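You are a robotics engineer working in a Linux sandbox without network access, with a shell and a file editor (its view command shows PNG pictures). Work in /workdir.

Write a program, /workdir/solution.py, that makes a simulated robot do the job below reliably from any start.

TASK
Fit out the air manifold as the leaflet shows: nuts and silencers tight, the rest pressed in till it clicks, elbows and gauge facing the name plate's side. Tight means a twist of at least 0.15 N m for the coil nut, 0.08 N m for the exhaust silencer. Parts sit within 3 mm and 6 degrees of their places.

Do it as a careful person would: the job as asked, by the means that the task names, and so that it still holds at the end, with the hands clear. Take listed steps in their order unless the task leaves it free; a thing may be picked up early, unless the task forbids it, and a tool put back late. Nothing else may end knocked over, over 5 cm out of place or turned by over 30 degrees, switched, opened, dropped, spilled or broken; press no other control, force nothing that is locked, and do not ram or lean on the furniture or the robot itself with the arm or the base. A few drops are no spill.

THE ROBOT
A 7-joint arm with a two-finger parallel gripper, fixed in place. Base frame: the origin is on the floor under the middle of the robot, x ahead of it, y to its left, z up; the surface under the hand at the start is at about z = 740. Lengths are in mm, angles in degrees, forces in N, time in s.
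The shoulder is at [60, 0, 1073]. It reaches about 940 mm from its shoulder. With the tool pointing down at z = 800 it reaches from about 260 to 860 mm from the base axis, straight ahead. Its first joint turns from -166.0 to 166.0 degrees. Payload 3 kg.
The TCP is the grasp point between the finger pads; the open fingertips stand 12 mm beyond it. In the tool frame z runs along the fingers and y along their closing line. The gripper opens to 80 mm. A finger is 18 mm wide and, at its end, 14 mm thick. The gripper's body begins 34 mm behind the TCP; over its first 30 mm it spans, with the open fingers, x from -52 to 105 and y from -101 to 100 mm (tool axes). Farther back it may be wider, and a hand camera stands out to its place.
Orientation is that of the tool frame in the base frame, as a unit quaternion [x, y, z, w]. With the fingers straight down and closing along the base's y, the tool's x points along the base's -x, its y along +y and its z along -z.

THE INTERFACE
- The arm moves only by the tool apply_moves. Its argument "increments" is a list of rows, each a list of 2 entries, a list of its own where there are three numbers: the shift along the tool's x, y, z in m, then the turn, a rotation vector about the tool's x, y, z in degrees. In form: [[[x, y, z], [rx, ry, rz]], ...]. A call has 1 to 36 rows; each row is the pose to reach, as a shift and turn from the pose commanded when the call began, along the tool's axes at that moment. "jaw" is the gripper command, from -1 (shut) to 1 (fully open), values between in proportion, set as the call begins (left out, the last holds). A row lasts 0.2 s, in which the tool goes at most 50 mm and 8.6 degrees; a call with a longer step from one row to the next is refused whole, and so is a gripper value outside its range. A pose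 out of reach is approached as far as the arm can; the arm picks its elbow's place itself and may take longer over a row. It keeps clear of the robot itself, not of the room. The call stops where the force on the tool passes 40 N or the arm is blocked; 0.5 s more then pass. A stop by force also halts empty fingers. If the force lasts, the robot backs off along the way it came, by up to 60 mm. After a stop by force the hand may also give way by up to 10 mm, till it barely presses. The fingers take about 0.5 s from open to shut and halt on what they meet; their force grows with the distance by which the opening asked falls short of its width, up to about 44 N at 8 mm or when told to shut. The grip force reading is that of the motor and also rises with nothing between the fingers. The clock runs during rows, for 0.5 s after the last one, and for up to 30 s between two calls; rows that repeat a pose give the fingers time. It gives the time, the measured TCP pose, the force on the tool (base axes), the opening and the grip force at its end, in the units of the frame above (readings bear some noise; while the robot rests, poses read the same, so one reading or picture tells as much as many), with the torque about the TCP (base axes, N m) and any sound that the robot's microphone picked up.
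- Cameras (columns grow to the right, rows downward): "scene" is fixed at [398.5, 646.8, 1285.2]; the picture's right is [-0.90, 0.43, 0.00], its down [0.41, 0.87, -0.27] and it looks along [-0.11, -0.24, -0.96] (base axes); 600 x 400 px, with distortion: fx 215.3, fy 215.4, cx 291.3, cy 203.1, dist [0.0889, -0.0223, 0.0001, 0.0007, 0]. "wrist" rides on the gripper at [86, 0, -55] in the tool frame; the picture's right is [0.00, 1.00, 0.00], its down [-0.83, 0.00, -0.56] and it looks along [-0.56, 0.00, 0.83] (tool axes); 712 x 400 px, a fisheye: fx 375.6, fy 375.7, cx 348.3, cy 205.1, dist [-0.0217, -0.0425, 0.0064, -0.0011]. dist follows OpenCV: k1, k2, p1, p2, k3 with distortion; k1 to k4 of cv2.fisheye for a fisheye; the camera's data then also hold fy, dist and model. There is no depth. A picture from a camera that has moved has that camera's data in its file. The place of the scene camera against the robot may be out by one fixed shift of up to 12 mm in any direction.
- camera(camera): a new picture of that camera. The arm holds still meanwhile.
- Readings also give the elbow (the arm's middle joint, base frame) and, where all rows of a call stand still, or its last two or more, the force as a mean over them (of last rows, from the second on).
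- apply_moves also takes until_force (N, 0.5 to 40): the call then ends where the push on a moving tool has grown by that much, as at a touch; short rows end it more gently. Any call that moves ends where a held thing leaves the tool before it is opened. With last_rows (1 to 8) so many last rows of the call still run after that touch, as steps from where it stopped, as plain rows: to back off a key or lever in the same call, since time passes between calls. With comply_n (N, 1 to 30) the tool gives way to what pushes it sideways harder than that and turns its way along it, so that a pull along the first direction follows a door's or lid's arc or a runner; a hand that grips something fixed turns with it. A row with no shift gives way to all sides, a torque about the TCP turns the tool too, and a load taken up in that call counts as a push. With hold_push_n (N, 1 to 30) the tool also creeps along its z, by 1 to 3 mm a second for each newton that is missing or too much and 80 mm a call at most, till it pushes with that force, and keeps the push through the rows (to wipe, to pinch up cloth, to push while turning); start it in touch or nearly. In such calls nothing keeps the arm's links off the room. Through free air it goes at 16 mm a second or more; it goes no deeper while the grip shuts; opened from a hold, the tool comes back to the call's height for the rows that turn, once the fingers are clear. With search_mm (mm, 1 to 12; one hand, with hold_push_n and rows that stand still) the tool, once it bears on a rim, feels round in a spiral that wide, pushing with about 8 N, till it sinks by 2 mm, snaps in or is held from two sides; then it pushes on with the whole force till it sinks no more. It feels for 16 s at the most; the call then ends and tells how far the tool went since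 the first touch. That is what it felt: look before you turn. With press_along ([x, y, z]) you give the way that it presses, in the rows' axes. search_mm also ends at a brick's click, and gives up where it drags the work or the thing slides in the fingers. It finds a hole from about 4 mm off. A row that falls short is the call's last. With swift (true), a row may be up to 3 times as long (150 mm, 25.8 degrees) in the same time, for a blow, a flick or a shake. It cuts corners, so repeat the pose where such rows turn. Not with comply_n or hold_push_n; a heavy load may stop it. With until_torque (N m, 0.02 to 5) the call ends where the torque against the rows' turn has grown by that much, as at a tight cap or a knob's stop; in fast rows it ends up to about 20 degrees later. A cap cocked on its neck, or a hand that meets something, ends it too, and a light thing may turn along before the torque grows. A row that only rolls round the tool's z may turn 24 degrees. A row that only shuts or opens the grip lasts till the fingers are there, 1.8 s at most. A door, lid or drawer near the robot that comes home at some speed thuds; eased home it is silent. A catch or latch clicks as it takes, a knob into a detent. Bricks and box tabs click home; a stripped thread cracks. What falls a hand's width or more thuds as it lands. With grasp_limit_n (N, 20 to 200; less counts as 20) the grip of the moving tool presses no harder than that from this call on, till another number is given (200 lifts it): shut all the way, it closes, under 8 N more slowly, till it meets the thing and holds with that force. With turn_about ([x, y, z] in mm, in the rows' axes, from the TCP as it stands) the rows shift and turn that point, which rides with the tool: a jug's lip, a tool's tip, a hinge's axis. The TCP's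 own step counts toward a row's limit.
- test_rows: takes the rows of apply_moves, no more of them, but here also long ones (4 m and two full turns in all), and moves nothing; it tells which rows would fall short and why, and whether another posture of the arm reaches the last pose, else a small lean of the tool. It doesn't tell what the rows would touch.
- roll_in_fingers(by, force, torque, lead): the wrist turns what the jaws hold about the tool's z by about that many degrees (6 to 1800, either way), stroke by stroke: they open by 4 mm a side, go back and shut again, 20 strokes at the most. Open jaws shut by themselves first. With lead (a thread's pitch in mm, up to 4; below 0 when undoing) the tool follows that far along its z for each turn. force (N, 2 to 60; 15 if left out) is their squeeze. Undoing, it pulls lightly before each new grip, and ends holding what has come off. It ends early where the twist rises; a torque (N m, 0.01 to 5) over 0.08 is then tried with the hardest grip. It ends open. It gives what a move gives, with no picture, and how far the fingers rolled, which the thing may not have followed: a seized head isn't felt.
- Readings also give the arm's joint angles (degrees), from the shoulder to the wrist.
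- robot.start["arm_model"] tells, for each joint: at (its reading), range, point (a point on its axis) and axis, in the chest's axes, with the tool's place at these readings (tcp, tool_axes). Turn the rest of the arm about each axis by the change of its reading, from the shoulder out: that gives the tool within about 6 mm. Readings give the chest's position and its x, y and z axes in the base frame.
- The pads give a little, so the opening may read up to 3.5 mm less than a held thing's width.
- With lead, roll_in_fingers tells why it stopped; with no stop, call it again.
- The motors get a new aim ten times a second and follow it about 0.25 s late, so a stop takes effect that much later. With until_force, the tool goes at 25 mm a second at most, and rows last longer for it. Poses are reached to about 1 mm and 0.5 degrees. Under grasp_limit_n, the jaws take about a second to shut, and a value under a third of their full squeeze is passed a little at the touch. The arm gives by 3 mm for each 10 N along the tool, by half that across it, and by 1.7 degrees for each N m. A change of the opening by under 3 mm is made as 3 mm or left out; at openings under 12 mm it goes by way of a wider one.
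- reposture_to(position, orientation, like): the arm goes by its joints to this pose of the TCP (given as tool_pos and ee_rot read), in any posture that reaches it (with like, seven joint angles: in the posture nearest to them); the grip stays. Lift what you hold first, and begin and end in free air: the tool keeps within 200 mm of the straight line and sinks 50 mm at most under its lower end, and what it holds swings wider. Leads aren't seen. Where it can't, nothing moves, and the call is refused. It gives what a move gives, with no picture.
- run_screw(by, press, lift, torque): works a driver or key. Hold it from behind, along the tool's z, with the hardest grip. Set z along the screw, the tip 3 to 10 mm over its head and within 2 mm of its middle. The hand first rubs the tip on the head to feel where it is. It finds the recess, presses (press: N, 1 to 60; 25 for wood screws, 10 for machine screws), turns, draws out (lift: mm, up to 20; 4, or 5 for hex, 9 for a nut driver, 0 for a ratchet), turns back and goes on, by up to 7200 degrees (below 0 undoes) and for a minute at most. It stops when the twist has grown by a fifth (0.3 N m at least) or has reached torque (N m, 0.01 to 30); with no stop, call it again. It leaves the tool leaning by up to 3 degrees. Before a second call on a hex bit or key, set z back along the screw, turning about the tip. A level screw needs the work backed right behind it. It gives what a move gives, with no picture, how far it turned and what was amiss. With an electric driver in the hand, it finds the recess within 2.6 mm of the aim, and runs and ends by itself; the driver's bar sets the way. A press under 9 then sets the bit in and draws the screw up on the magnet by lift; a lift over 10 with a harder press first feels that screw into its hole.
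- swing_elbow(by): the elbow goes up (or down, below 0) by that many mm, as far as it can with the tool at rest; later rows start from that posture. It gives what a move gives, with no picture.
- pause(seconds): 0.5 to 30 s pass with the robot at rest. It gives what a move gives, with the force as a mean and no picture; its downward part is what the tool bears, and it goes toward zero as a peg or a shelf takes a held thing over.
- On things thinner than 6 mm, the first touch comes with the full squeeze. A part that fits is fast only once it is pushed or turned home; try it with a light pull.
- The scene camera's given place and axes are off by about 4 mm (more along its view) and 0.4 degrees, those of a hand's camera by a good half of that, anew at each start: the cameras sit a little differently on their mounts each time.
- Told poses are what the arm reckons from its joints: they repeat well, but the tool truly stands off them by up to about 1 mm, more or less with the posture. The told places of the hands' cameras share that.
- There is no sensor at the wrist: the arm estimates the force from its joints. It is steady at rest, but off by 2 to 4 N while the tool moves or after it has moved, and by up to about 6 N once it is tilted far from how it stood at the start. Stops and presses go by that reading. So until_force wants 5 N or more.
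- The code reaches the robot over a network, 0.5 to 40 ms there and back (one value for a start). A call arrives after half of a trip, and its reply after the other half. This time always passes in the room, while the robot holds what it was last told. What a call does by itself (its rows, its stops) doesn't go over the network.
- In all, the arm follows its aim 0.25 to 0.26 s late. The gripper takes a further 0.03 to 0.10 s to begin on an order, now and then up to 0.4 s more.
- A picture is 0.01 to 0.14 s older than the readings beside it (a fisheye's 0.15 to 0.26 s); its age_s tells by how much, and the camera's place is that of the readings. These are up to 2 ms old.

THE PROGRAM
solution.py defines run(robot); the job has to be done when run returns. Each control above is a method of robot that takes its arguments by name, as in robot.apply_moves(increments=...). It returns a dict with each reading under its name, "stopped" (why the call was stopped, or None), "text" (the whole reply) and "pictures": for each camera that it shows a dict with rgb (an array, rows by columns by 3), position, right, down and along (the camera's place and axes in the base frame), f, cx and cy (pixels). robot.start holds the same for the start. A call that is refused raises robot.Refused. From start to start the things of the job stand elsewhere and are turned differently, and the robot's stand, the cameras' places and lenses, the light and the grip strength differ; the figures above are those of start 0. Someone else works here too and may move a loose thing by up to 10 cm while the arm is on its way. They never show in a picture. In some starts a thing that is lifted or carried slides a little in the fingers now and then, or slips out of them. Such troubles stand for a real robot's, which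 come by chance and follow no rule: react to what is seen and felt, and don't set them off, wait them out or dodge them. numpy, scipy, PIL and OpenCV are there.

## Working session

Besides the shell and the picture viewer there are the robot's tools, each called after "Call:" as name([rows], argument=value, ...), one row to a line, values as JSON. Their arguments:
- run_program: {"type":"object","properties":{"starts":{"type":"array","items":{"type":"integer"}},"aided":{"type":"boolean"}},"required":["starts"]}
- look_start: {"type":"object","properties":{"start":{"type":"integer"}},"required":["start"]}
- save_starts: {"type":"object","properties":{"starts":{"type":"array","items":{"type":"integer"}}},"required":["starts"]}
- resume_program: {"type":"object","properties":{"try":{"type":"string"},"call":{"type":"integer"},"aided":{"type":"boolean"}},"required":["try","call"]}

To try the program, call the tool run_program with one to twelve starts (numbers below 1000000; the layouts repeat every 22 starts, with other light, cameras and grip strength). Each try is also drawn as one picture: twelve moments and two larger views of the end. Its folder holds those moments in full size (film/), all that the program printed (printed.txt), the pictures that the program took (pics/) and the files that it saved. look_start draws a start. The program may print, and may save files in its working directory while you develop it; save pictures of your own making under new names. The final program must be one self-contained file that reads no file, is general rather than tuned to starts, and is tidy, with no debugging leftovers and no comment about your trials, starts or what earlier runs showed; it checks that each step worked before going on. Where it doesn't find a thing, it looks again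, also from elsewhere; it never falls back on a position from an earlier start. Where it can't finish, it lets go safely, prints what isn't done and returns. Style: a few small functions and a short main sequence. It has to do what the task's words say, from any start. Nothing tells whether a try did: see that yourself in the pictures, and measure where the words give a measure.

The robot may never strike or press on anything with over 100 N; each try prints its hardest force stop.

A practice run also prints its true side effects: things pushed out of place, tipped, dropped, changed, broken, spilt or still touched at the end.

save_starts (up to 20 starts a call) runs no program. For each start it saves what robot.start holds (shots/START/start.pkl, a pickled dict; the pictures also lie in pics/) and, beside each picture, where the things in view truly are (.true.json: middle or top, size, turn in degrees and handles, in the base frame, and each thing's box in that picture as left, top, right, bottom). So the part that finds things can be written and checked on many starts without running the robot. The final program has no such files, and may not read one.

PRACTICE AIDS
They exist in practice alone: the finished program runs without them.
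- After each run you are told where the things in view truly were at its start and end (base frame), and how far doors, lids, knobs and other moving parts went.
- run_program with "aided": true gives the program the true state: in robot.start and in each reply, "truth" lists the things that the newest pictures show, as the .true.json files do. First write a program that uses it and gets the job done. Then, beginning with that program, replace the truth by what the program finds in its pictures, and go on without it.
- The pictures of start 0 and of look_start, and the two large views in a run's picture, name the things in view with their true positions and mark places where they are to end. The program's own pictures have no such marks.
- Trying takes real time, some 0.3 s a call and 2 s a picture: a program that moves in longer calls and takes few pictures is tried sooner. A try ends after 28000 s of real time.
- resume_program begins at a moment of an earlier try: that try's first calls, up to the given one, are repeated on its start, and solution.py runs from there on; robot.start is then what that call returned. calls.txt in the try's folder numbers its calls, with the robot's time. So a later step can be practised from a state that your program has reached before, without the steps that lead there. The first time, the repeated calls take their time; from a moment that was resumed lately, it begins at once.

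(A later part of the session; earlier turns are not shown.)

Call:
run_program(starts=[98,99,100,101,102,103])

```text
start 98: the program ran to its end; ended at 2549 s after 1018 calls; force stops 0; side effects: none; picture: runs/026_start98/film.png
truly, at the start (base frame, mm): manifold block middle [326.0, 353.0, 777.0], turned -50.0 degrees; solenoid coil middle [481.0, 514.0, 756.0], turned -146.0 degrees; solenoid coil middle [618.0, 480.0, 756.0], turned 67.0 degrees; solenoid coil middle [509.0, 238.0, 756.0], turned -18.0 degrees; coil nut middle [519.0, 572.0, 746.0], turned 2.0 degrees; coil plug middle [697.0, 195.0, 753.0], turned 13.0 degrees; elbow fitting middle [402.0, 735.0, 747.0], turned -49.0 degrees; blanking cap middle [192.0, 558.0, 747.0], turned -7.0 degrees; coil nut middle [600.0, 194.0, 746.0], turned -126.0 degrees; coil plug middle [833.0, 243.0, 753.0], turned 91.0 degrees; elbow fitting middle [42.0, 752.0, 747.0], turned -156.0 degrees; blanking cap middle [355.0, 470.0, 747.0], turned -114.0 degrees; coil nut middle [479.0, 381.0, 746.0], turned -166.0 degrees; coil plug middle [826.0, 399.0, 753.0], turned 36.0 degrees; elbow fitting middle [422.0, 599.0, 747.0], turned -6.0 degrees; blanking cap middle [474.0, 666.0, 747.0], turned -128.0 degrees
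truly, at the end (base frame, mm): manifold block middle [326.0, 352.0, 777.0], turned -50.0 degrees; solenoid coil middle [348.0, 371.0, 790.0], turned -50.0 degrees; solenoid coil middle [306.0, 419.0, 790.0], turned -50.0 degrees; solenoid coil middle [389.0, 322.0, 790.0], turned -50.0 degrees; coil nut middle [295.0, 410.0, 812.0], turned 79.0 degrees; coil plug middle [363.0, 384.0, 798.0], turned -50.0 degrees; elbow fitting middle [289.0, 342.0, 779.0], turned -50.0 degrees; blanking cap middle [316.0, 323.0, 775.0], turned 163.0 degrees; coil nut middle [336.0, 361.0, 812.0], turned -6.0 degrees; coil plug middle [321.0, 432.0, 798.0], turned -50.0 degrees; elbow fitting middle [331.0, 293.0, 779.0], turned -49.0 degrees; blanking cap middle [275.0, 372.0, 775.0], turned 164.0 degrees; coil nut middle [378.0, 312.0, 812.0], turned 165.0 degrees; coil plug middle [404.0, 335.0, 798.0], turned -50.0 degrees; elbow fitting middle [248.0, 391.0, 779.0], turned -50.0 degrees; blanking cap middle [357.0, 274.0, 775.0], turned 172.0 degrees
survey 78.1 cpu 42 fix [ 1.3 -0.5  4.3  0.2 -0.   0. ] parts 18 {}
The manifold is fitted out.
end t 2549.4 cpu 304 calls 1019

start 99: the program ran to its end; ended at 2644 s after 1081 calls; force stops 2, the hardest at 44 N; side effects: none; picture: runs/026_start99/film.png
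truly, at the start (base frame, mm): manifold block middle [549.0, 526.0, 777.0], turned -42.0 degrees; solenoid coil middle [406.0, 364.0, 756.0], turned 59.0 degrees; solenoid coil middle [602.0, 264.0, 756.0], turned -14.0 degrees; solenoid coil middle [634.0, 146.0, 756.0], turned 154.0 degrees; coil nut middle [405.0, 437.0, 746.0], turned 36.0 degrees; coil plug middle [378.0, 486.0, 753.0], turned 56.0 degrees; elbow fitting middle [340.0, 549.0, 747.0], turned 26.0 degrees; blanking cap middle [118.0, 614.0, 747.0], turned 126.0 degrees; coil nut middle [474.0, 452.0, 746.0], turned -11.0 degrees; coil plug middle [885.0, 263.0, 753.0], turned -151.0 degrees; elbow fitting middle [169.0, 685.0, 747.0], turned -3.0 degrees; blanking cap middle [195.0, 578.0, 747.0], turned 52.0 degrees; coil nut middle [655.0, 378.0, 746.0], turned 45.0 degrees; coil plug middle [684.0, 244.0, 753.0], turned 64.0 degrees; elbow fitting middle [594.0, 609.0, 747.0], turned -100.0 degrees; blanking cap middle [290.0, 428.0, 747.0], turned 58.0 degrees
truly, at the end (base frame, mm): manifold block middle [550.0, 526.0, 777.0], turned -42.0 degrees; solenoid coil middle [522.0, 591.0, 790.0], turned -42.0 degrees; solenoid coil middle [569.0, 548.0, 790.0], turned -42.0 degrees; solenoid coil middle [617.0, 505.0, 790.0], turned -42.0 degrees; coil nut middle [607.0, 494.0, 812.0], turned 106.0 degrees; coil plug middle [535.0, 605.0, 797.0], turned -42.0 degrees; elbow fitting middle [467.0, 554.0, 779.0], turned -42.0 degrees; blanking cap middle [544.0, 496.0, 775.0], turned 172.0 degrees; coil nut middle [511.0, 579.0, 812.0], turned 121.0 degrees; coil plug middle [630.0, 520.0, 797.0], turned -42.0 degrees; elbow fitting middle [515.0, 512.0, 779.0], turned -42.0 degrees;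 blanking cap middle [497.0, 539.0, 775.0], turned 171.0 degrees; coil nut middle [559.0, 537.0, 812.0], turned 106.0 degrees; coil plug middle [582.0, 563.0, 798.0], turned -42.0 degrees; elbow fitting middle [563.0, 469.0, 779.0], turned -42.0 degrees; blanking cap middle [592.0, 453.0, 775.0], turned 171.0 degrees
survey 87.4 cpu 44 fix [-0.4  1.2  2.9 -0.2 -0.   0.1] parts 18 {}
Trying again: there is no room to grip the silencer.
Trying again: the arm could not be swung over.
The manifold is fitted out.
end t 2644.1 cpu 309 calls 1076

start 100: the program ran to its end; ended at 2535 s after 1035 calls; force stops 0; side effects: none; picture: runs/026_start100/film.png
truly, at the start (base frame, mm): manifold block middle [659.0, 99.0, 777.0], turned 98.0 degrees; solenoid coil middle [648.0, -349.0, 756.0], turned 26.0 degrees; solenoid coil middle [512.0, 168.0, 756.0], turned 87.0 degrees; solenoid coil middle [529.0, 96.0, 756.0], turned -11.0 degrees; coil nut middle [797.0, -195.0, 746.0], turned -144.0 degrees; coil plug middle [442.0, 42.0, 753.0], turned -146.0 degrees; elbow fitting middle [426.0, 533.0, 747.0], turned 80.0 degrees; blanking cap middle [534.0, 218.0, 747.0], turned 63.0 degrees; coil nut middle [461.0, -86.0, 746.0], turned 117.0 degrees; coil plug middle [470.0, -16.0, 753.0], turned -86.0 degrees; elbow fitting middle [792.0, 391.0, 747.0], turned 178.0 degrees; blanking cap middle [551.0, 272.0, 747.0], turned -41.0 degrees; coil nut middle [374.0, -248.0, 746.0], turned -57.0 degrees; coil plug middle [574.0, -198.0, 753.0], turned 146.0 degrees; elbow fitting middle [524.0, 460.0, 747.0], turned 48.0 degrees; blanking cap middle [459.0, 279.0, 747.0], turned 61.0 degrees
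truly, at the end (base frame, mm): manifold block middle [658.0, 99.0, 777.0], turned 99.0 degrees; solenoid coil middle [620.0, 158.0, 790.0], turned 99.0 degrees; solenoid coil middle [639.0, 32.0, 790.0], turned 99.0 degrees; solenoid coil middle [629.0, 95.0, 790.0], turned 99.0 degrees; coil nut middle [654.0, 34.0, 812.0], turned -97.0 degrees; coil plug middle [620.0, 29.0, 798.0], turned 99.0 degrees; elbow fitting middle [704.0, 25.0, 779.0], turned 99.0 degrees; blanking cap middle [672.0, 182.0, 775.0], turned 144.0 degrees; coil nut middle [634.0, 160.0, 812.0], turned 170.0 degrees; coil plug middle [601.0, 155.0, 798.0], turned 99.0 degrees; elbow fitting middle [694.0, 88.0, 779.0], turned 99.0 degrees; blanking cap middle [691.0, 55.0, 775.0], turned 131.0 degrees; coil nut middle [644.0, 97.0, 812.0], turned 53.0 degrees; coil plug middle [610.0, 92.0, 798.0], turned 99.0 degrees; elbow fitting middle [684.0, 152.0, 779.0], turned 99.0 degrees; blanking cap middle [681.0, 119.0, 775.0], turned 114.0 degrees
survey 92.5 cpu 49 fix [-1.3  1.4  3.4 -0.1 -0.  -0.1] parts 18 {}
Trying again: the arm could not be swung over.
Trying again: the cap was not gripped as meant.
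The manifold is fitted out.
end t 2534.8 cpu 303 calls 1030

start 101: the program ran to its end; ended at 2493 s after 1020 calls; force stops 0; side effects: none; picture: runs/026_start101/film.png
truly, at the start (base frame, mm): manifold block middle [527.0, 484.0, 777.0], turned -45.0 degrees; solenoid coil middle [403.0, 454.0, 756.0], turned 90.0 degrees; solenoid coil middle [464.0, 294.0, 756.0], turned 48.0 degrees; solenoid coil middle [633.0, 270.0, 756.0], turned -132.0 degrees; coil nut middle [441.0, 394.0, 746.0], turned 47.0 degrees; coil plug middle [475.0, 167.0, 753.0], turned 75.0 degrees; elbow fitting middle [251.0, 423.0, 747.0], turned 91.0 degrees; blanking cap middle [109.0, 532.0, 747.0], turned -83.0 degrees; coil nut middle [783.0, 180.0, 746.0], turned 55.0 degrees; coil plug middle [812.0, 368.0, 753.0], turned 126.0 degrees; elbow fitting middle [391.0, 353.0, 747.0], turned 42.0 degrees; blanking cap middle [343.0, 485.0, 747.0], turned -169.0 degrees; coil nut middle [588.0, 168.0, 746.0], turned -49.0 degrees; coil plug middle [539.0, 299.0, 753.0], turned -73.0 degrees; elbow fitting middle [116.0, 753.0, 747.0], turned -170.0 degrees; blanking cap middle [229.0, 476.0, 747.0], turned 119.0 degrees
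truly, at the end (base frame, mm): manifold block middle [527.0, 483.0, 777.0], turned -45.0 degrees; solenoid coil middle [547.0, 503.0, 790.0], turned -45.0 degrees; solenoid coil middle [502.0, 549.0, 790.0], turned -45.0 degrees; solenoid coil middle [592.0, 458.0, 790.0], turned -45.0 degrees; coil nut middle [537.0, 493.0, 812.0], turned -176.0 degrees; coil plug middle [561.0, 517.0, 797.0], turned -45.0 degrees; elbow fitting middle [491.0, 470.0, 779.0], turned -45.0 degrees; blanking cap middle [474.0, 499.0, 775.0], turned 167.0 degrees; coil nut middle [582.0, 448.0, 812.0], turned 159.0 degrees; coil plug middle [516.0, 563.0, 798.0], turned -45.0 degrees; elbow fitting middle [446.0, 516.0, 779.0], turned -45.0 degrees; blanking cap middle [565.0, 408.0, 775.0], turned -176.0 degrees; coil nut middle [491.0, 538.0, 812.0], turned -21.0 degrees; coil plug middle [606.0, 472.0, 798.0], turned -45.0 degrees; elbow fitting middle [536.0, 425.0, 779.0], turned -45.0 degrees; blanking cap middle [520.0, 453.0, 775.0], turned 165.0 degrees
survey 84.3 cpu 50 fix [ 2.9 -0.5 -4.1 -0.1  0.4  0. ] parts 18 {}
Trying again: the elbow does not lie as it did.
The manifold is fitted out.
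end t 2492.6 cpu 259 calls 1021

start 102: the program ran to its end; ended at 2486 s after 1008 calls; force stops 0; side effects: none; picture: runs/026_start102/film.png
truly, at the start (base frame, mm): manifold block middle [615.0, 478.0, 777.0], turned -42.0 degrees; solenoid coil middle [589.0, 129.0, 756.0], turned 0.0 degrees; solenoid coil middle [757.0, 91.0, 756.0], turned 177.0 degrees; solenoid coil middle [537.0, 384.0, 756.0], turned 15.0 degrees; coil nut middle [688.0, 10.0, 746.0], turned 124.0 degrees; coil plug middle [853.0, 110.0, 753.0], turned -179.0 degrees; elbow fitting middle [480.0, 665.0, 747.0], turned 31.0 degrees; blanking cap middle [222.0, 744.0, 747.0], turned 100.0 degrees; coil nut middle [434.0, 322.0, 746.0], turned -114.0 degrees; coil plug middle [565.0, 310.0, 753.0], turned 124.0 degrees; elbow fitting middle [436.0, 777.0, 747.0], turned 37.0 degrees; blanking cap middle [229.0, 433.0, 747.0], turned -23.0 degrees; coil nut middle [498.0, 248.0, 746.0], turned -92.0 degrees; coil plug middle [833.0, 326.0, 753.0], turned -88.0 degrees; elbow fitting middle [490.0, 444.0, 747.0], turned -39.0 degrees; blanking cap middle [408.0, 411.0, 747.0], turned -128.0 degrees
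truly, at the end (base frame, mm): manifold block middle [615.0, 477.0, 777.0], turned -42.0 degrees; solenoid coil middle [683.0, 455.0, 790.0], turned -42.0 degrees; solenoid coil middle [587.0, 541.0, 790.0], turned -42.0 degrees; solenoid coil middle [635.0, 498.0, 790.0], turned -42.0 degrees; coil nut middle [577.0, 530.0, 812.0], turned -117.0 degrees; coil plug middle [600.0, 555.0, 798.0], turned -42.0 degrees; elbow fitting middle [581.0, 462.0, 779.0], turned -42.0 degrees; blanking cap middle [658.0, 404.0, 775.0], turned -84.0 degrees; coil nut middle [625.0, 487.0, 812.0], turned -57.0 degrees; coil plug middle [648.0, 513.0, 798.0], turned -42.0 degrees; elbow fitting middle [628.0, 419.0, 779.0], turned -42.0 degrees; blanking cap middle [562.0, 489.0, 775.0], turned -61.0 degrees; coil nut middle [672.0, 444.0, 812.0], turned 24.0 degrees; coil plug middle [696.0, 470.0, 797.0], turned -42.0 degrees; elbow fitting middle [533.0, 504.0, 779.0], turned -42.0 degrees; blanking cap middle [610.0, 446.0, 775.0], turned -66.0 degrees
survey 86.2 cpu 41 fix [-0.7  1.8 -1.9  0.1  0.2  0.1] parts 18 {}
The manifold is fitted out.
end t 2486.3 cpu 243 calls 1009

start 103: the program ran to its end; ended at 2598 s after 1055 calls; force stops 0; side effects: none; picture: runs/026_start103/film.png
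truly, at the start (base frame, mm): manifold block middle [456.0, 484.0, 777.0], turned -45.0 degrees; solenoid coil middle [465.0, 333.0, 756.0], turned 122.0 degrees; solenoid coil middle [812.0, 209.0, 756.0], turned -50.0 degrees; solenoid coil middle [605.0, 224.0, 756.0], turned 174.0 degrees; coil nut middle [708.0, 135.0, 746.0], turned 160.0 degrees; coil plug middle [332.0, 290.0, 753.0], turned -77.0 degrees; elbow fitting middle [259.0, 522.0, 747.0], turned -60.0 degrees; blanking cap middle [354.0, 683.0, 747.0], turned -121.0 degrees; coil nut middle [422.0, 115.0, 746.0], turned -168.0 degrees; coil plug middle [757.0, 377.0, 753.0], turned 179.0 degrees; elbow fitting middle [381.0, 447.0, 747.0], turned -16.0 degrees; blanking cap middle [336.0, 475.0, 747.0], turned 49.0 degrees; coil nut middle [755.0, 455.0, 746.0], turned 95.0 degrees; coil plug middle [459.0, 193.0, 753.0], turned -156.0 degrees; elbow fitting middle [410.0, 655.0, 747.0], turned -167.0 degrees; blanking cap middle [491.0, 608.0, 747.0], turned 179.0 degrees
truly, at the end (base frame, mm): manifold block middle [456.0, 484.0, 777.0], turned -45.0 degrees; solenoid coil middle [477.0, 505.0, 790.0], turned -45.0 degrees; solenoid coil middle [522.0, 459.0, 790.0], turned -45.0 degrees; solenoid coil middle [432.0, 550.0, 790.0], turned -45.0 degrees; coil nut middle [466.0, 494.0, 812.0], turned -90.0 degrees; coil plug middle [446.0, 564.0, 797.0], turned -45.0 degrees; elbow fitting middle [421.0, 471.0, 779.0], turned -45.0 degrees; blanking cap middle [494.0, 409.0, 775.0], turned -39.0 degrees; coil nut middle [421.0, 539.0, 812.0], turned -83.0 degrees; coil plug middle [536.0, 473.0, 797.0], turned -45.0 degrees; elbow fitting middle [376.0, 517.0, 779.0], turned -45.0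 degrees; blanking cap middle [404.0, 500.0, 775.0], turned 154.0 degrees; coil nut middle [511.0, 448.0, 812.0], turned -173.0 degrees; coil plug middle [491.0, 518.0, 798.0], turned -45.0 degrees; elbow fitting middle [466.0, 426.0, 779.0], turned -45.0 degrees; blanking cap middle [449.0, 454.0, 775.0], turned 166.0 degrees
survey 83.8 cpu 48 fix [ 1.6  0.5  1.6 -0.1 -0.2 -0.2] parts 18 {}
Trying again: the plug does not lie as it did.
Trying again: the plug does not lie as it did.
The manifold is fitted out.
end t 2598.0 cpu 352 calls 1056
```

```bash
cd /workdir; grep "^## REFUSED\|^## POSTURE" runs/026_*/log.txt | cut -c10-520; n=$(grep -n "hardest" runs/026_start99/log.txt | head -1 | cut -d: -f1); sed -n "$((n-9)),$((n+4))p" runs/026_start99/log.txt | sed 's/joints allow a turn[^|]*|\?//' | cut -c1-330; n=$(grep -n "so far: 2" runs/026_start99/log.txt | head -1 | cut -d: -f1); sed -n "$((n-9)),$((n+4))p" runs/026_start99/log.txt | sed 's/joints allow a turn[^|]*|\?//' | cut -c1-330
```

```text
start100/log.txt:## POSTURE [ 62.5  -8.5 -24.7 130.7  -8.3  65.3 -10. ] -> [110.7   0.4  -3.7 123.    0.   76.6   0. ] got [ 90.4   0.3  16.5 123.2   0.   76.3  -0.1]
start100/log.txt:## POSTURE [ 53.6   0.6 -10.5 122.8   0.3  76.8   0. ] -> [ 14.7   0.4  -3.7 123.    0.   76.6   0. ] got [ 35.4   0.4 -24.4 123.    0.4  76.7   0. ]
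start100/log.txt:## POSTURE [ 35.4   0.4 -24.4 123.    0.3  76.7   0. ] -> [-17.3   0.4  -3.7 123.    0.   76.6   0. ] got [ 17.2   0.4 -38.2 123.1   0.2  76.5   0. ]
start100/log.txt:## POSTURE [ 17.2   0.4 -38.2 123.1   0.2  76.5   0. ] -> [-16.1   0.4 -20.9 123.1   0.1  76.5   0. ] got [  8.2   0.7 -45.3 122.9   0.3  76.7  -0.2]
start100/log.txt:## POSTURE [  8.2   0.7 -45.3 122.9   0.3  76.7  -0.2] -> [-49.3   0.4  -3.7 123.    0.   76.6   0. ] got [ -0.6   0.6 -52.5 123.    0.5  76.7  -0.5]
start100/log.txt:## POSTURE [  35.2    0.     2.7  128.1    0.2   51.8 -147.5] -> [  0.4   0.    1.4 128.1   0.1  51.9 -70.8] got [ 15.6   0.  -13.8 128.   -0.1  52.1 -70.9]
start100/log.txt:## POSTURE [ 15.6   0.  -13.8 128.   -0.1  52.1 -70.9] -> [-34.4   0.    0.  128.    0.   52.    6. ] got [ -3.9  -0.1 -30.6 128.1   0.1  52.    5.7]
start100/log.txt:## POSTURE [  1.9  -0.1   0.1 128.1   0.1  51.7  -7.1] -> [ 28.7   0.    0.  128.    0.   52.   92. ] got [ 15.2   0.1  13.6 127.7  -0.4  52.3  92.3]
start100/log.txt:## REFUSED [22.8 66.   1.8 52.4 38.7 52.2 93.4] -> [ 64.6  45.9  -2.8  83.2 -28.3  73.4 -44. ] [792.3 400.7 849.6] [438.4 535.8 850. ] dip 28 off 61 it found no way there; nothing moved
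start100/log.txt:## REFUSED [22.7 61.5  1.5 54.9 38.2 53.9 94.7] -> [ 63.5  42.3  -1.   83.3 -29.   76.8 -45. ] [791.9 399.4 889.2] [438.4 535.8 890. ] dip 28 off 61 it found no way there; nothing moved
start100/log.txt:## REFUSED [22.8 58.4  1.  54.7 37.3 56.6 96.8] -> [ 64.4  39.1  -2.   82.7 -28.1  80.  -47. ] [792.9 400.4 930.2] [438.4 535.8 930. ] dip 29 off 61 it found no way there; nothing moved
start100/log.txt:## REFUSED [22.8 55.7  0.6 53.9 36.4 59.6 99. ] -> [ 65.1  36.5  -2.7  81.3 -27.5  83.6 -49. ] [792.5 400.5 970.3] [438.4 535.8 970. ] dip 30 off 61 it found no way there; nothing moved
start100/log.txt:## REFUSED [ 22.7  54.    0.3  51.4  35.4  63.3 101.5] -> [ 65.6  34.4  -3.1  78.9 -27.1  87.6 -51. ] [ 792.1  400.6 1010.1] [ 438.4  535.8 1010. ] dip 31 off 60 it found no way there; nothing moved
start100/log.txt:## REFUSED [ 22.7  53.8   0.2  50.5  35.2  64.2 102.2] -> [ 64.2  34.   -1.1  78.1 -28.1  89.  -51. ] [ 792.2  400.8 1019.3] [ 438.4  535.8 1020. ] dip 31 off 59 it found no way there; nothing moved
start101/log.txt:## POSTURE [ 72.8  -8.2   0.6 132.2   0.3  66.2  19.7] -> [110.7   0.4  -3.7 123.    0.   76.6   0. ] got [ 87.2   0.2  19.7 123.2   0.   76.4  -0.2]
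start101/log.txt:## POSTURE [ 87.2   0.2  19.7 123.2   0.   76.4  -0.2] -> [ 78.7   0.4  -3.7 123.    0.   76.6   0. ] got [ 68.6   0.5   6.1 122.9   0.2  76.7  -0.2]
start101/log.txt:## POSTURE [ 50.8   0.2  -7.7 123.2   0.2  76.3   0. ] -> [ 14.7   0.4  -3.7 123.    0.   76.6   0. ] got [ 32.8   0.3 -21.7 123.1   0.1  76.7   0.1]
start101/log.txt:## POSTURE [ 32.9   0.3 -21.7 123.1   0.   76.7   0.1] -> [-17.3   0.4  -3.7 123.    0.   76.6   0. ] got [ 14.8   0.4 -35.8 123.    0.2  76.6  -0.5]
start101/log.txt:## POSTURE [ 14.8   0.4 -35.8 123.    0.2  76.6  -0.4] -> [-17.3   0.4 -19.7 123.    0.1  76.6  -0.2] got [  5.9   0.4 -43.  123.1   0.5  76.7  -0.6]
start101/log.txt:## POSTURE [  5.9   0.4 -43.  123.1   0.5  76.7  -0.6] -> [-49.3   0.4  -3.7 123.    0.   76.6   0. ] got [ -2.8   0.5 -50.2 123.1   0.3  76.6  -0.4]
start102/log.txt:## POSTURE [ 53.9 -10.    0.  130.3   0.3  69.7   0.3] -> [110.7   0.4  -3.7 123.    0.   76.6   0. ] got [ 96.7   0.6  10.5 122.8  -0.4  76.8   0.1]
start102/log.txt:## POSTURE [ 77.4   0.5  -2.4 122.9   0.1  76.8  -0.2] -> [ 46.7   0.4  -3.7 123.    0.   76.6   0. ] got [ 58.8   0.3 -15.9 123.1   0.1  76.5   0.2]
start102/log.txt:## POSTURE [ 58.9   0.4 -15.9 123.1   0.1  76.5  -0.1] -> [ 14.7   0.4  -3.7 123.    0.   76.6   0. ] got [ 40.3   0.5 -29.5 123.    0.3  76.7  -0.4]
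start102/log.txt:## POSTURE [ 40.4   0.5 -29.5 123.    0.3  76.7  -0.4] -> [-17.3   0.4  -3.7 123.    0.   76.6   0. ] got [ 21.7   0.7 -43.  122.9   0.6  76.9  -0.5]
start102/log.txt:## POSTURE [ 21.8   0.6 -42.9 122.9   0.5  76.9  -0.5] -> [-13.8   0.5 -23.3 123.    0.3  76.7  -0.2] got [ 12.7   0.7 -49.9 123.    0.8  76.7  -0.6]
start102/log.txt:## POSTURE [ 12.7   0.7 -49.9 123.    0.8  76.7  -0.6] -> [-49.3   0.4  -3.7 123.    0.   76.6   0. ] got [  3.8   0.7 -57.  123.1   0.7  76.5  -0.8]
start103/log.txt:## POSTURE [ 52.7 -10.2   0.1 132.8   0.3  67.3  -0.8] -> [110.7   0.4  -3.7 123.    0.   76.6   0. ] got [ 95.7   0.4  11.3 123.    0.   76.7   0.2]
start103/log.txt:## POSTURE [ 76.5   0.4  -1.6 122.9   0.1  76.8  -0.2] -> [ 46.7   0.4  -3.7 123.    0.   76.6   0. ] got [ 58.    0.5 -15.1 122.9   0.1  76.8   0.1]
start103/log.txt:## POSTURE [ 58.1   0.5 -15.1 122.9   0.   76.7   0. ] -> [ 14.7   0.4  -3.7 123.    0.   76.6   0. ] got [ 39.6   0.4 -28.7 123.    0.1  76.6  -0.2]
start103/log.txt:## POSTURE [ 39.6   0.5 -28.7 122.9   0.2  76.7  -0.2] -> [-17.3   0.4  -3.7 123.    0.   76.6   0. ] got [ 21.1   0.5 -42.2 123.    0.3  76.6   0. ]
start103/log.txt:## POSTURE [ 21.1   0.5 -42.2 123.    0.2  76.6   0. ] -> [-14.1   0.4 -22.9 123.    0.1  76.6   0. ] got [ 12.    0.6 -49.2 122.9   0.5  76.7  -0.6]
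start103/log.txt:## POSTURE [ 12.    0.6 -49.2 122.9   0.5  76.7  -0.6] -> [-49.3   0.4  -3.7 123.    0.   76.6   0. ] got [  3.1   0.7 -56.2 123.    0.6  76.6  -0.6]
start98/log.txt:## POSTURE [ 71.9  -6.5  14.1 136.    2.1  50.3  84.5] -> [110.7   0.4  -3.7 123.    0.   76.6   0. ] got [ 82.1   0.3  25.  123.2  -0.1  76.5  -0.1]
start98/log.txt:## POSTURE [ 82.1   0.2  24.9 123.2  -0.1  76.4   0. ] -> [ 78.7   0.4  -3.7 123.    0.   76.6   0. ] got [ 64.1   0.4  11.1 122.9  -0.1  76.9   0.3]
start98/log.txt:## POSTURE [ 46.4   0.5  -3.2 122.8   0.   76.9   0.1] -> [ 14.7   0.4  -3.7 123.    0.   76.6   0. ] got [ 28.6   0.4 -17.6 123.    0.1  76.8  -0.1]
start98/log.txt:## POSTURE [ 28.7   0.4 -17.5 123.    0.2  76.8   0. ] -> [-17.3   0.4  -3.7 123.    0.   76.6   0. ] got [ 10.8   0.6 -32.  122.8   0.5  76.8  -0.4]
start98/log.txt:## POSTURE [ 10.8   0.6 -32.  122.9   0.5  76.8  -0.4] -> [-19.3   0.5 -17.8 123.    0.3  76.7  -0.2] got [  2.2   0.5 -39.2 123.    0.3  76.8  -0.2]
start98/log.txt:## POSTURE [  2.2   0.5 -39.2 123.    0.3  76.8  -0.2] -> [-49.3   0.4  -3.7 123.    0.   76.6   0. ] got [ -6.4   0.6 -46.6 123.1   0.2  76.6  -0.2]
start98/log.txt:## POSTURE [ 72.1  31.1  -0.9 102.2   0.8  46.9 -44.4] -> [ 40.2  -3.1  -2.3 153.8  -5.4  30.4 -69. ] got [ 48.3  -3.1 -10.6 153.5  -6.2  30.8 -68.6]
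start99/log.txt:## POSTURE [ 83.2   0.5  -8.1 122.9  -0.1  76.8   0.1] -> [ 46.7   0.4  -3.7 123.    0.   76.6   0. ] got [ 64.3   0.3 -21.3 123.1   0.1  76.5   0. ]
start99/log.txt:## POSTURE [ 64.3   0.3 -21.2 123.1   0.   76.5   0. ] -> [ 14.7   0.4  -3.7 123.    0.   76.6   0. ] got [ 45.5   0.4 -34.4 123.1   0.3  76.4  -0.1]
start99/log.txt:## POSTURE [ 45.5   0.3 -34.4 123.2   0.3  76.4  -0.1] -> [ 14.1   0.3 -19.  123.1   0.2  76.5  -0.1] got [ 36.    0.5 -40.9 123.    0.3  76.6   0.1]
start99/log.txt:## POSTURE [ 36.    0.5 -40.9 123.    0.3  76.6   0.1] -> [-17.3   0.4  -3.7 123.    0.   76.6   0. ] got [ 26.4   0.6 -47.6 123.    0.7  76.6  -0.5]
start99/log.txt:## POSTURE [ 26.5   0.6 -47.6 123.    0.6  76.6  -0.5] -> [-11.4   0.5 -25.6 123.    0.3  76.6  -0.2] got [ 17.2   0.6 -54.3 123.    0.7  76.6  -0.5]
start99/log.txt:## POSTURE [ 17.2   0.6 -54.3 123.    0.7  76.6  -0.5] -> [-49.3   0.4  -3.7 123.    0.   76.6   0. ] got [  8.2   0.5 -61.3 123.2   0.5  76.4  -0.5]
start99/log.txt:## REFUSED [  21.1   67.2   -4.3   54.7  -26.5   30.  -130.1] -> [  8.3  56.3  -0.1  69.5   0.7  51.1 -42.5] [889.4 263.3 850.1] [819.4 111.1 820.1] dip 0 off 20 it found no way there; nothing moved
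start99/log.txt:## REFUSED [  20.8   62.5   -3.4   57.4  -26.5   31.8 -131.2] -> [  8.7  52.1  -0.5  70.9   1.1  53.7 -42.6] [889.6 262.9 890.1] [818.3 112.8 860.4] dip 0 off 19 it found no way there; nothing moved
start99/log.txt:## REFUSED [  20.4   58.6   -2.3   58.5  -26.1   34.6 -132.6] -> [  8.1  48.6   0.5  71.2   0.9  56.7 -42.3] [889.6 262.7 930.4] [817.8 114.9 900.3] dip 0 off 18 it found no way there; nothing moved
start99/log.txt:## REFUSED [  20.1   55.5   -1.3   58.4  -25.6   37.7 -134.3] -> [  7.5  45.7   1.4  70.4   0.8  60.1 -42.2] [889.4 263.3 969.3] [817.4 117.3 939.4] dip 0 off 18 it found no way there; nothing moved
start99/log.txt:## REFUSED [  19.7   52.9   -0.2   57.2  -24.9   41.3 -136.1] -> [  7.1  43.3   2.1  68.7   1.   63.9 -42. ] [ 889.1  263.2 1009.9] [817.1 119.9 979.2] dip 0 off 17 it found no way there; nothing moved
start99/log.txt:## REFUSED [  19.6   52.5    0.    56.5  -24.7   42.4 -136.5] -> [  7.7  42.9   1.2  67.9   1.6  65.1 -42.2] [ 889.5  262.3 1019.7] [816.8 120.5 989.1] dip 0 off 17 it found no way there; nothing moved
## MOVE nut [655.6 378.2 746.1] -> table [473.5 254.  740.2] w 22.567807843225104 lean -20 -20 cost 6.5 cpu 78
68 t138.6 move<grip<travel [635.2, 413.2, 851.7] F[1.5, 0.3, 0.0] gap 62.9 q7 -58 
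69 t141.1 swing<<genexpr><travel [656.4, 378.4, 818.5] F[-0.5, -0.4, -1.0] gap 62.9 q7 18 
70 t142.1 _picture<look<take [656.4, 378.4, 818.4] F[-0.7, -0.3, -1.3] gap 62.9 q7 18 
## picture 71 take
##   make_out plug [684.2 244.  740.1] -> ('same', array([-0.2,  0. ,  0. , -0. , -0. , -1.1]))
##   make_out nut [655.6 378.2 740.1] -> ('same', array([-0.1, -0. , -0. ,  0. , -0. ,  2. ]))
72 t145.4 move<take<take [656.4, 378.5, 818.5] F[-0.7, -0.2, -1.2] gap 32.9 q7 18 
73 t148.3 move<take<take [656.3, 378.3, 763.8] F[0.7, 0.8, -1.5] gap 32.9 q7 18 
74 t149.1 move<grip<take [657.4, 378.8, 765.5] F[0.5, 0.3, 0.2] gap 18.1 q7 18  stops so far: 1, the hardest at 40 N | stopped in row 1: the force on the tool passed its limit at 40 N (the readings are from after the stop); the commanded pose is now the measured one
75 t150.3 move<go_straight<travel [657.1, 378.6, 815.5] F[-1.1, 0.2, -1.8] gap 18.1 q7 18  stops so far: 1, the hardest at 40 N
76 t152.1 swing<<genexpr><travel [585.7, 329.1, 813.9] F[-0.6, 0.5, -1.2] gap 18.1 q7 12 stops so far: 1, the hardest at 40 N
77 t153.8 swing<<genexpr><travel [475.0, 254.7, 810.7] F[0.0, 0.6, -0.8] gap 18.1 q7 6 stops so far: 1, the hardest at 40 N
78 t155.6 move<go_straight<travel [475.1, 254.3, 779.8] F[0.4, -0.8, -1.9] gap 18.1 q7 6  stops so far: 1, the hardest at 40 N
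##   fit sight plug tool axes [-0.9  0.3 -1.2] [ 0.1 -1.5  0. ] agree 0.37
##   fit sight plug tool axes [1.5 0.3 2.6] [-0.   8.5  0. ] agree 0.39
##   fit sight plug tool axes [-0.3  0.3  1.9] [0.1 0.4 0. ] agree 0.27
##   fit sight block tool axes [-0.2  0.1 -0.3] [-0.  -0.1 -0.1] agree 0.51
674 t1932.7 move<insert<seat_part [531.6, 602.5, 822.2] F[-0.6, -0.6, 0.2] gap 25.2 q7 4  stops so far: 1, the hardest at 40 N
675 t1934.3 move<insert<seat_part [532.2, 602.9, 816.9] F[-1.0, -0.6, 2.0] gap 25.2 q7 4  stops so far: 1, the hardest at 40 N | stopped in row 5: the force on the tool changed by as much as was asked; the commanded pose now lies on the row's line, as far along as the tool got
676 t1940.8 push<press_home<seat_part [532.1, 601.5, 813.9] F[-3.3, -5.2, 13.1] gap 25.2 q7 4  stops so far: 1, the hardest at 40 N
677 t1942.9 push<press_home<seat_part [532.2, 601.6, 813.7] F[-4.5, -6.8, 17.5] gap 25.2 q7 4  stops so far: 1, the hardest at 40 N
678 t1949.5 push<press_home<seat_part [532.2, 601.9, 813.0] F[-5.0, -4.8, 13.7] gap 25.2 q7 5  stops so far: 1, the hardest at 40 N
679 t1950.4 push<press_home<seat_part [532.4, 601.8, 809.6] F[0.4, 0.5, 1.1] gap 25.2 q7 5  heard: snap | stops so far: 2, the hardest at 44 N | stopped in row 3: the force on the tool passed its limit at 44 N (the readings are from after the stop); the commanded pose is now the measured one
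680 t1951.4 move<grip<let_go [532.3, 601.8, 809.4] F[-0.1, -0.1, 0.7] gap 31.4 q7 5  stops so far: 2, the hardest at 44 N
681 t1952.9 move<let_go<seat_part [532.2, 601.8, 853.9] F[-0.8, -0.2, -0.6] gap 31.4 q7 5  stops so far: 2, the hardest at 44 N
682 t1953.9 _picture<look<seat_part [532.3, 601.9, 854.1] F[-0.7, -0.2, -0.5] gap 31.4 q7 5 stops so far: 2, the hardest at 44 N
## picture 683 seat_part
```

```bash
cd /workdir && for s in 99 100; do n=$(grep -n "REFUSED" runs/026_start$s/log.txt | head -1 | cut -d: -f1); sed -n "$((n-14)),$((n+42))p" runs/026_start$s/log.txt | sed 's/joints allow a turn[^|]*|\?//; s/stops so far.*//' | cut -c1-210; echo; done
```

```text
685 t1957.9 move<grip<travel [532.4, 602.0, 889.3] F[-1.0, -0.1, 0.5] gap 79.9 q7 5  
686 t1962.0 swing<<genexpr><travel [845.7, 262.6, 858.5] F[0.4, 0.4, 1.5] gap 79.9 q7 -139 
687 t1963.0 _picture<look<look_down_at [845.6, 262.6, 858.5] F[0.3, 0.5, 1.4] gap 79.9 q7 -139 
## picture 688 look_down_at
## MOVE plug [885.2 262.6 753.1] -> table [715.9  60.3 753.2] w 31 lean -35 -35 cost 12.7 cpu 216
689 t1966.6 move<grip<travel [845.6, 262.7, 858.5] F[0.3, 0.5, 1.4] gap 71.0 q7 -139  
690 t1968.0 swing<<genexpr><travel [888.7, 263.1, 802.2] F[-0.7, 0.9, 1.6] gap 71.0 q7 -129 
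691 t1969.0 _picture<look<take [888.7, 263.1, 802.2] F[0.0, 0.7, 1.2] gap 71.0 q7 -129 
## picture 692 take
##   make_out plug [885.2 262.6 740.1] -> ('same', array([ 0.5, -0.1,  0. , -0. , -0. ,  0.2]))
693 t1971.5 move<take<take [889.6, 262.8, 802.1] F[-0.2, 0.7, 1.4] gap 41.1 q7 -130  
694 t1973.9 move<take<take [889.2, 262.3, 757.1] F[0.1, 0.3, 1.3] gap 41.1 q7 -130  
695 t1974.8 move<grip<take [889.8, 263.2, 757.6] F[0.4, 0.0, 1.3] gap 30.7 q7 -130  
696 t1976.4 move<go_straight<travel [889.5, 263.2, 849.8] F[0.3, 0.1, 1.6] gap 30.7 q7 -130  
## REFUSED [  21.1   67.2   -4.3   54.7  -26.5   30.  -130.1] -> [  8.3  56.3  -0.1  69.5   0.7  51.1 -42.5] [889.4 263.3 850.1] [819.4 111.1 820.1] dip 0 off 20 it found no way there; nothing moved
697 t1977.7 move<go_straight<travel [889.7, 262.4, 889.8] F[-0.8, -0.1, 1.4] gap 30.7 q7 -131  
## REFUSED [  20.8   62.5   -3.4   57.4  -26.5   31.8 -131.2] -> [  8.7  52.1  -0.5  70.9   1.1  53.7 -42.6] [889.6 262.9 890.1] [818.3 112.8 860.4] dip 0 off 19 it found no way there; nothing moved
698 t1979.0 move<go_straight<travel [889.4, 263.2, 929.9] F[0.2, 0.0, 0.9] gap 30.7 q7 -133  
## REFUSED [  20.4   58.6   -2.3   58.5  -26.1   34.6 -132.6] -> [  8.1  48.6   0.5  71.2   0.9  56.7 -42.3] [889.6 262.7 930.4] [817.8 114.9 900.3] dip 0 off 18 it found no way there; nothing moved
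699 t1980.2 move<go_straight<travel [889.7, 263.0, 970.3] F[-0.3, -0.5, 1.5] gap 30.7 q7 -134  
## REFUSED [  20.1   55.5   -1.3   58.4  -25.6   37.7 -134.3] -> [  7.5  45.7   1.4  70.4   0.8  60.1 -42.2] [889.4 263.3 969.3] [817.4 117.3 939.4] dip 0 off 18 it found no way there; nothing moved
700 t1981.2 move<go_straight<travel [889.3, 262.5, 1009.3] F[0.0, 0.9, 1.5] gap 30.7 q7 -136  
## REFUSED [  19.7   52.9   -0.2   57.2  -24.9   41.3 -136.1] -> [  7.1  43.3   2.1  68.7   1.   63.9 -42. ] [ 889.1  263.2 1009.9] [817.1 119.9 979.2] dip 0 off 17 it found no way there; nothing moved
701 t1982.0 move<go_straight<travel [889.2, 262.8, 1019.7] F[0.4, 0.6, 1.5] gap 30.7 q7 -136  
## REFUSED [  19.6   52.5    0.    56.5  -24.7   42.4 -136.5] -> [  7.7  42.9   1.2  67.9   1.6  65.1 -42.2] [ 889.5  262.3 1019.7] [816.8 120.5 989.1] dip 0 off 17 it found no way there; nothing moved
## Trying again: the arm could not be swung over.
702 t1985.3 swing<<genexpr><travel [687.0, 207.7, 804.0] F[1.7, -1.0, -0.8] gap 30.7 q7 -46 
703 t1987.0 move<go_straight<travel [687.1, 207.7, 773.6] F[1.3, -1.0, 0.0] gap 30.7 q7 -45  
704 t1988.7 move<lay_down<free_the_hand [686.8, 207.8, 759.0] F[0.5, -0.8, -0.5] gap 30.7 q7 -44  
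705 t1989.6 move<grip<let_go [686.8, 207.8, 759.0] F[0.4, -0.8, -0.3] gap 35.5 q7 -44  
706 t1991.2 move<let_go<lay_down [686.6, 207.6, 804.0] F[2.8, -1.7, -1.0] gap 35.5 q7 -46  
707 t1993.7 move<grip<travel [686.7, 207.5, 803.7] F[2.9, -1.6, -0.9] gap 79.5 q7 -46  
708 t1994.7 swing<<genexpr><travel [678.3, 251.4, 860.5] F[1.7, -0.7, -0.5] gap 79.5 q7 -51 
709 t1995.8 _picture<look<look_down_at [678.3, 251.1, 860.0] F[1.8, -0.5, -0.4] gap 79.5 q7 -51 
## picture 710 look_down_at
##   make_out plug [685.5 211.7 740.2] -> ('plug', array([688.2, 212.2, 753.2]), array([ 1.,  0., -0.]))
## MOVE plug [688.2 212.2 753.2] -> plug rack [709.3 399.9 755.8] w 31 lean 30 -60 cost 11.6 cpu 222
711 t1998.9 move<grip<travel [678.3, 251.1, 860.1] F[1.9, -0.5, -0.5] gap 70.7 q7 -51  
712 t2000.6 swing<<genexpr><travel [655.6, 251.6, 811.0] F[0.5, -0.5, -0.2] gap 70.7 q7 -82 
713 t2002.2 swing<<genexpr><travel [690.2, 205.2, 802.5] F[-0.4, 0.3, 0.2] gap 70.7 q7 -114 
714 t2003.2 _picture<look<take [690.0, 205.6, 802.3] F[-0.6, 0.1, -0.1] gap 70.7 q7 -113 
## picture 715 take
##   make_out plug [688.2 212.2 740.2] -> ('same', array([-0.2, -1.3, -0. ,  0. ,  0. ,  0.2]))
716 t2005.3 move<take<take [689.2, 204.2, 802.1] F[-0.3, 0.2, -0.1] gap 40.7 q7 -114  
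717 t2007.8 move<take<take [689.1, 203.8, 756.9] F[-0.4, -0.6, 0.7] gap 40.7 q7 -116  
718 t2008.7 move<grip<take [689.1, 203.9, 757.0] F[0.0, -0.4, 1.1] gap 30.7 q7 -116  
719 t2010.4 move<go_straight<travel [688.4, 204.1, 849.8] F[0.2, 1.0, 1.2] gap 30.7 q7 -110  
720 t2016.0 swing<<genexpr><travel [712.1, 396.4, 850.1] F[-1.4, 1.0, 1.3] gap 30.7 q7 55 
721 t2018.9 move<go_straight<travel [712.3, 396.0, 790.9] F[-0.9, 1.6, 2.1] gap 30.7 q7 52  
722 t2019.9 _picture<look<sight [712.1, 396.0, 790.9] F[-1.0, 1.7, 2.0] gap 30.7 q7 52 
## picture 723 sight
##   fit sight plug tool axes [ 0.1 -0.8  0.2] [ 0.  -0.  -0.5] agree 0.81
##   fit sight plug rack tool axes [ 0.4 -0.6  0.7] [-0.  0.  0.] agree 0.74
724 t2020.9 move<insert<stand_in_rack [711.7, 396.9, 784.9] F[-2.2, 1.5, 2.1] gap 30.7 q7 52  
725 t2022.4 move<insert<stand_in_rack [712.5, 396.8, 773.5] F[-1.8, 1.3, 3.0] gap 30.7 q7 51  
726 t2023.3 move<grip<let_go [711.6, 396.9, 772.3] F[-2.0, 1.4, 0.7] gap 35.5 q7 51  
727 t2024.9 move<let_go<stand_in_rack [712.0, 396.3, 817.1] F[-0.8, 1.1, 0.5] gap 35.5 q7 54  

## MOVE elbow [791.8 391.  747. ] -> table [424.8 544.4 747.2] w 30 lean -35 -35 cost 13.2 cpu 145
705 t1929.4 move<grip<travel [696.9, 23.2, 826.2] F[2.6, 1.4, -2.4] gap 69.9 q7 -7 
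706 t1931.1 swing<<genexpr><travel [583.9, 18.6, 1010.8] F[3.0, 1.8, -0.2] gap 69.9 q7 -7 
## POSTURE [  1.9  -0.1   0.1 128.1   0.1  51.7  -7.1] -> [ 28.7   0.    0.  128.    0.   52.   92. ] got [ 15.2   0.1  13.6 127.7  -0.4  52.3  92.3]
707 t1934.1 swing<<genexpr><travel [519.9, 251.7, 1010.8] F[3.1, -1.2, -1.5] gap 69.9 q7 92 
708 t1936.0 swing<<genexpr><travel [695.9, 352.6, 944.6] F[0.0, -0.1, 2.9] gap 69.9 q7 92 
709 t1937.8 swing<<genexpr><travel [791.7, 400.5, 802.3] F[-1.2, -0.9, 2.9] gap 69.9 q7 92 
710 t1938.8 _picture<look<take [791.7, 400.4, 802.3] F[-0.9, 0.6, 2.3] gap 69.9 q7 92 
## picture 711 take
##   make_out elbow [791.8 391.  740. ] -> ('same', array([ 0.2,  0.1, -0. ,  0. , -0. , -0.3]))
712 t1941.3 move<take<take [791.7, 400.4, 802.2] F[-1.0, 0.5, 2.5] gap 39.8 q7 92 
713 t1943.9 move<take<take [792.5, 400.6, 757.7] F[-0.7, 1.3, 1.5] gap 39.8 q7 93 
714 t1944.8 move<grip<take [792.8, 400.4, 756.6] F[-1.2, 0.4, 3.5] gap 29.0 q7 93 
715 t1946.6 move<go_straight<travel [792.5, 400.7, 850.0] F[-2.1, 0.8, 2.2] gap 29.0 q7 93 
## REFUSED [22.8 66.   1.8 52.4 38.7 52.2 93.4] -> [ 64.6  45.9  -2.8  83.2 -28.3  73.4 -44. ] [792.3 400.7 849.6] [438.4 535.8 850. ] dip 28 off 61 it found no way there; nothing moved
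716 t1948.1 move<go_straight<travel [791.7, 400.2, 889.6] F[-0.4, -0.1, 1.9] gap 29.0 q7 95 
## REFUSED [22.7 61.5  1.5 54.9 38.2 53.9 94.7] -> [ 63.5  42.3  -1.   83.3 -29.   76.8 -45. ] [791.9 399.4 889.2] [438.4 535.8 890. ] dip 28 off 61 it found no way there; nothing moved
717 t1949.7 move<go_straight<travel [792.7, 400.5, 929.8] F[-2.7, 0.6, 0.9] gap 29.0 q7 97 
## REFUSED [22.8 58.4  1.  54.7 37.3 56.6 96.8] -> [ 64.4  39.1  -2.   82.7 -28.1  80.  -47. ] [792.9 400.4 930.2] [438.4 535.8 930. ] dip 29 off 61 it found no way there; nothing moved
718 t1951.1 move<go_straight<travel [792.4, 400.2, 970.2] F[-2.2, 0.2, 1.3] gap 29.0 q7 99 
## REFUSED [22.8 55.7  0.6 53.9 36.4 59.6 99. ] -> [ 65.1  36.5  -2.7  81.3 -27.5  83.6 -49. ] [792.5 400.5 970.3] [438.4 535.8 970. ] dip 30 off 61 it found no way there; nothing moved
719 t1952.4 move<go_straight<travel [792.4, 400.5, 1009.5] F[-2.9, 1.6, 0.8] gap 29.0 q7 102 
## REFUSED [ 22.7  54.    0.3  51.4  35.4  63.3 101.5] -> [ 65.6  34.4  -3.1  78.9 -27.1  87.6 -51. ] [ 792.1  400.6 1010.1] [ 438.4  535.8 1010. ] dip 31 off 60 it found no way there; nothing moved
720 t1953.2 move<go_straight<travel [792.5, 400.6, 1019.6] F[-1.4, 3.2, 1.8] gap 29.0 q7 102 
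## REFUSED [ 22.7  53.8   0.2  50.5  35.2  64.2 102.2] -> [ 64.2  34.   -1.1  78.1 -28.1  89.  -51. ] [ 792.2  400.8 1019.3] [ 438.4  535.8 1020. ] dip 31 off 59 it found no way there; nothing moved
## Trying again: the arm could not be swung over.
721 t1955.7 swing<<genexpr><travel [741.5, 98.2, 910.7] F[2.0, 2.3, -0.6] gap 29.0 q7 55 
722 t1957.7 swing<<genexpr><travel [526.0, -111.0, 850.1] F[2.3, 1.7, 1.0] gap 29.0 q7 9 
723 t1961.3 move<go_straight<travel [525.8, -110.9, 772.5] F[2.7, 2.4, 1.4] gap 29.0 q7 8 
724 t1963.0 move<lay_down<free_the_hand [526.2, -110.8, 757.4] F[2.4, 1.3, 4.2] gap 29.0 q7 8 
725 t1963.9 move<grip<let_go [526.2, -110.8, 757.4] F[2.5, 1.3, 4.3] gap 33.9 q7 8 
726 t1965.5 move<let_go<lay_down [526.3, -110.7, 803.2] F[1.5, 2.7, 0.8] gap 33.9 q7 8 
727 t1969.9 move<grip<travel [526.3, -110.7, 803.0] F[1.6, 2.5, 0.8] gap 79.5 q7 8 
728 t1970.9 swing<<genexpr><travel [571.4, -129.4, 853.5] F[1.3, 3.8, 0.0] gap 79.5 q7 3 
729 t1971.9 _picture<look<look_down_at [571.4, -129.3, 853.5] F[1.5, 3.9, 0.2] gap 79.5 q7 3 
## picture 730 look_down_at
##   make_out elbow [ 534.  -115.9  740. ] -> ('elbow', array([ 534.2, -115.8,  747. ]), array([ 1.,  0., -0.]))
## MOVE elbow [ 534.2 -115.8  747. ] -> rack [581.  510.  760.3] w 30 lean 25 -65 cost 12.4 cpu 156
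731 t1976.8 move<grip<travel [571.5, -129.3, 853.5] F[1.3, 3.9, 0.1] gap 69.4 q7 3 
732 t1978.6 swing<<genexpr><travel [584.1, -80.1, 815.8] F[2.5, 1.0, -0.6] gap 69.4 q7 -2 
733 t1980.3 swing<<genexpr><travel [524.2, -109.5, 850.2] F[1.8, 0.1, -2.9] gap 69.4 q7 -5 
734 t1982.8 move<go_straight<travel [523.2, -110.0, 801.5] F[2.0, -2.2, -1.0] gap 69.4 q7 2 
735 t1983.8 _picture<look<take [523.7, -109.6, 801.7] F[1.7, -2.1, -0.5] gap 69.4 q7 2 
## picture 736 take
##   make_out elbow [ 534.2 -115.8  740. ] -> ('same', array([-0.1,  0.1, -0. ,  0. , -0. , -0.3]))
737 t1986.3 move<take<take [523.7, -109.6, 801.7] F[1.9, -2.1, -0.3] gap 39.5 q7 2 
738 t1988.8 move<take<take [524.1, -109.6, 756.7] F[-0.4, -2.5, 0.1] gap 39.5 q7 5 
739 t1989.8 move<grip<take [524.1, -109.6, 756.7] F[-0.4, -2.4, 0.0] gap 29.0 q7 5 
740 t1991.9 move<go_straight<travel [523.6, -109.3, 889.8] F[1.3, -0.9, -2.7] gap 29.0 q7 -8 
741 t1994.5 swing<<genexpr><travel [600.8, 235.9, 853.7] F[2.8, -1.9, -2.5] gap 29.0 q7 -28 
742 t1996.6 swing<<genexpr><travel [573.0, 520.4, 890.2] F[-1.0, -4.1, -0.2] gap 29.0 q7 -50 
743 t2000.7 move<go_straight<travel [574.1, 520.1, 800.9] F[-1.2, -2.9, -0.3] gap 29.0 q7 -44 
744 t2001.7 _picture<look<sight [574.1, 520.1, 801.1] F[-1.2, -2.8, -0.3] gap 29.0 q7 -44 
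## picture 745 sight
##   fit sight elbow tool axes [-0.8  0.3  0.5] [-0.1 -0.1  0.2] agree 0.60
##   fit sight rack tool axes [-0.3  0.1  0.6] [ 0. -0. -0.] agree 0.70
746 t2002.7 move<insert<stand_in_rack [574.2, 520.6, 796.9] F[-1.7, -2.1, -0.1] gap 29.0 q7 -44 
```

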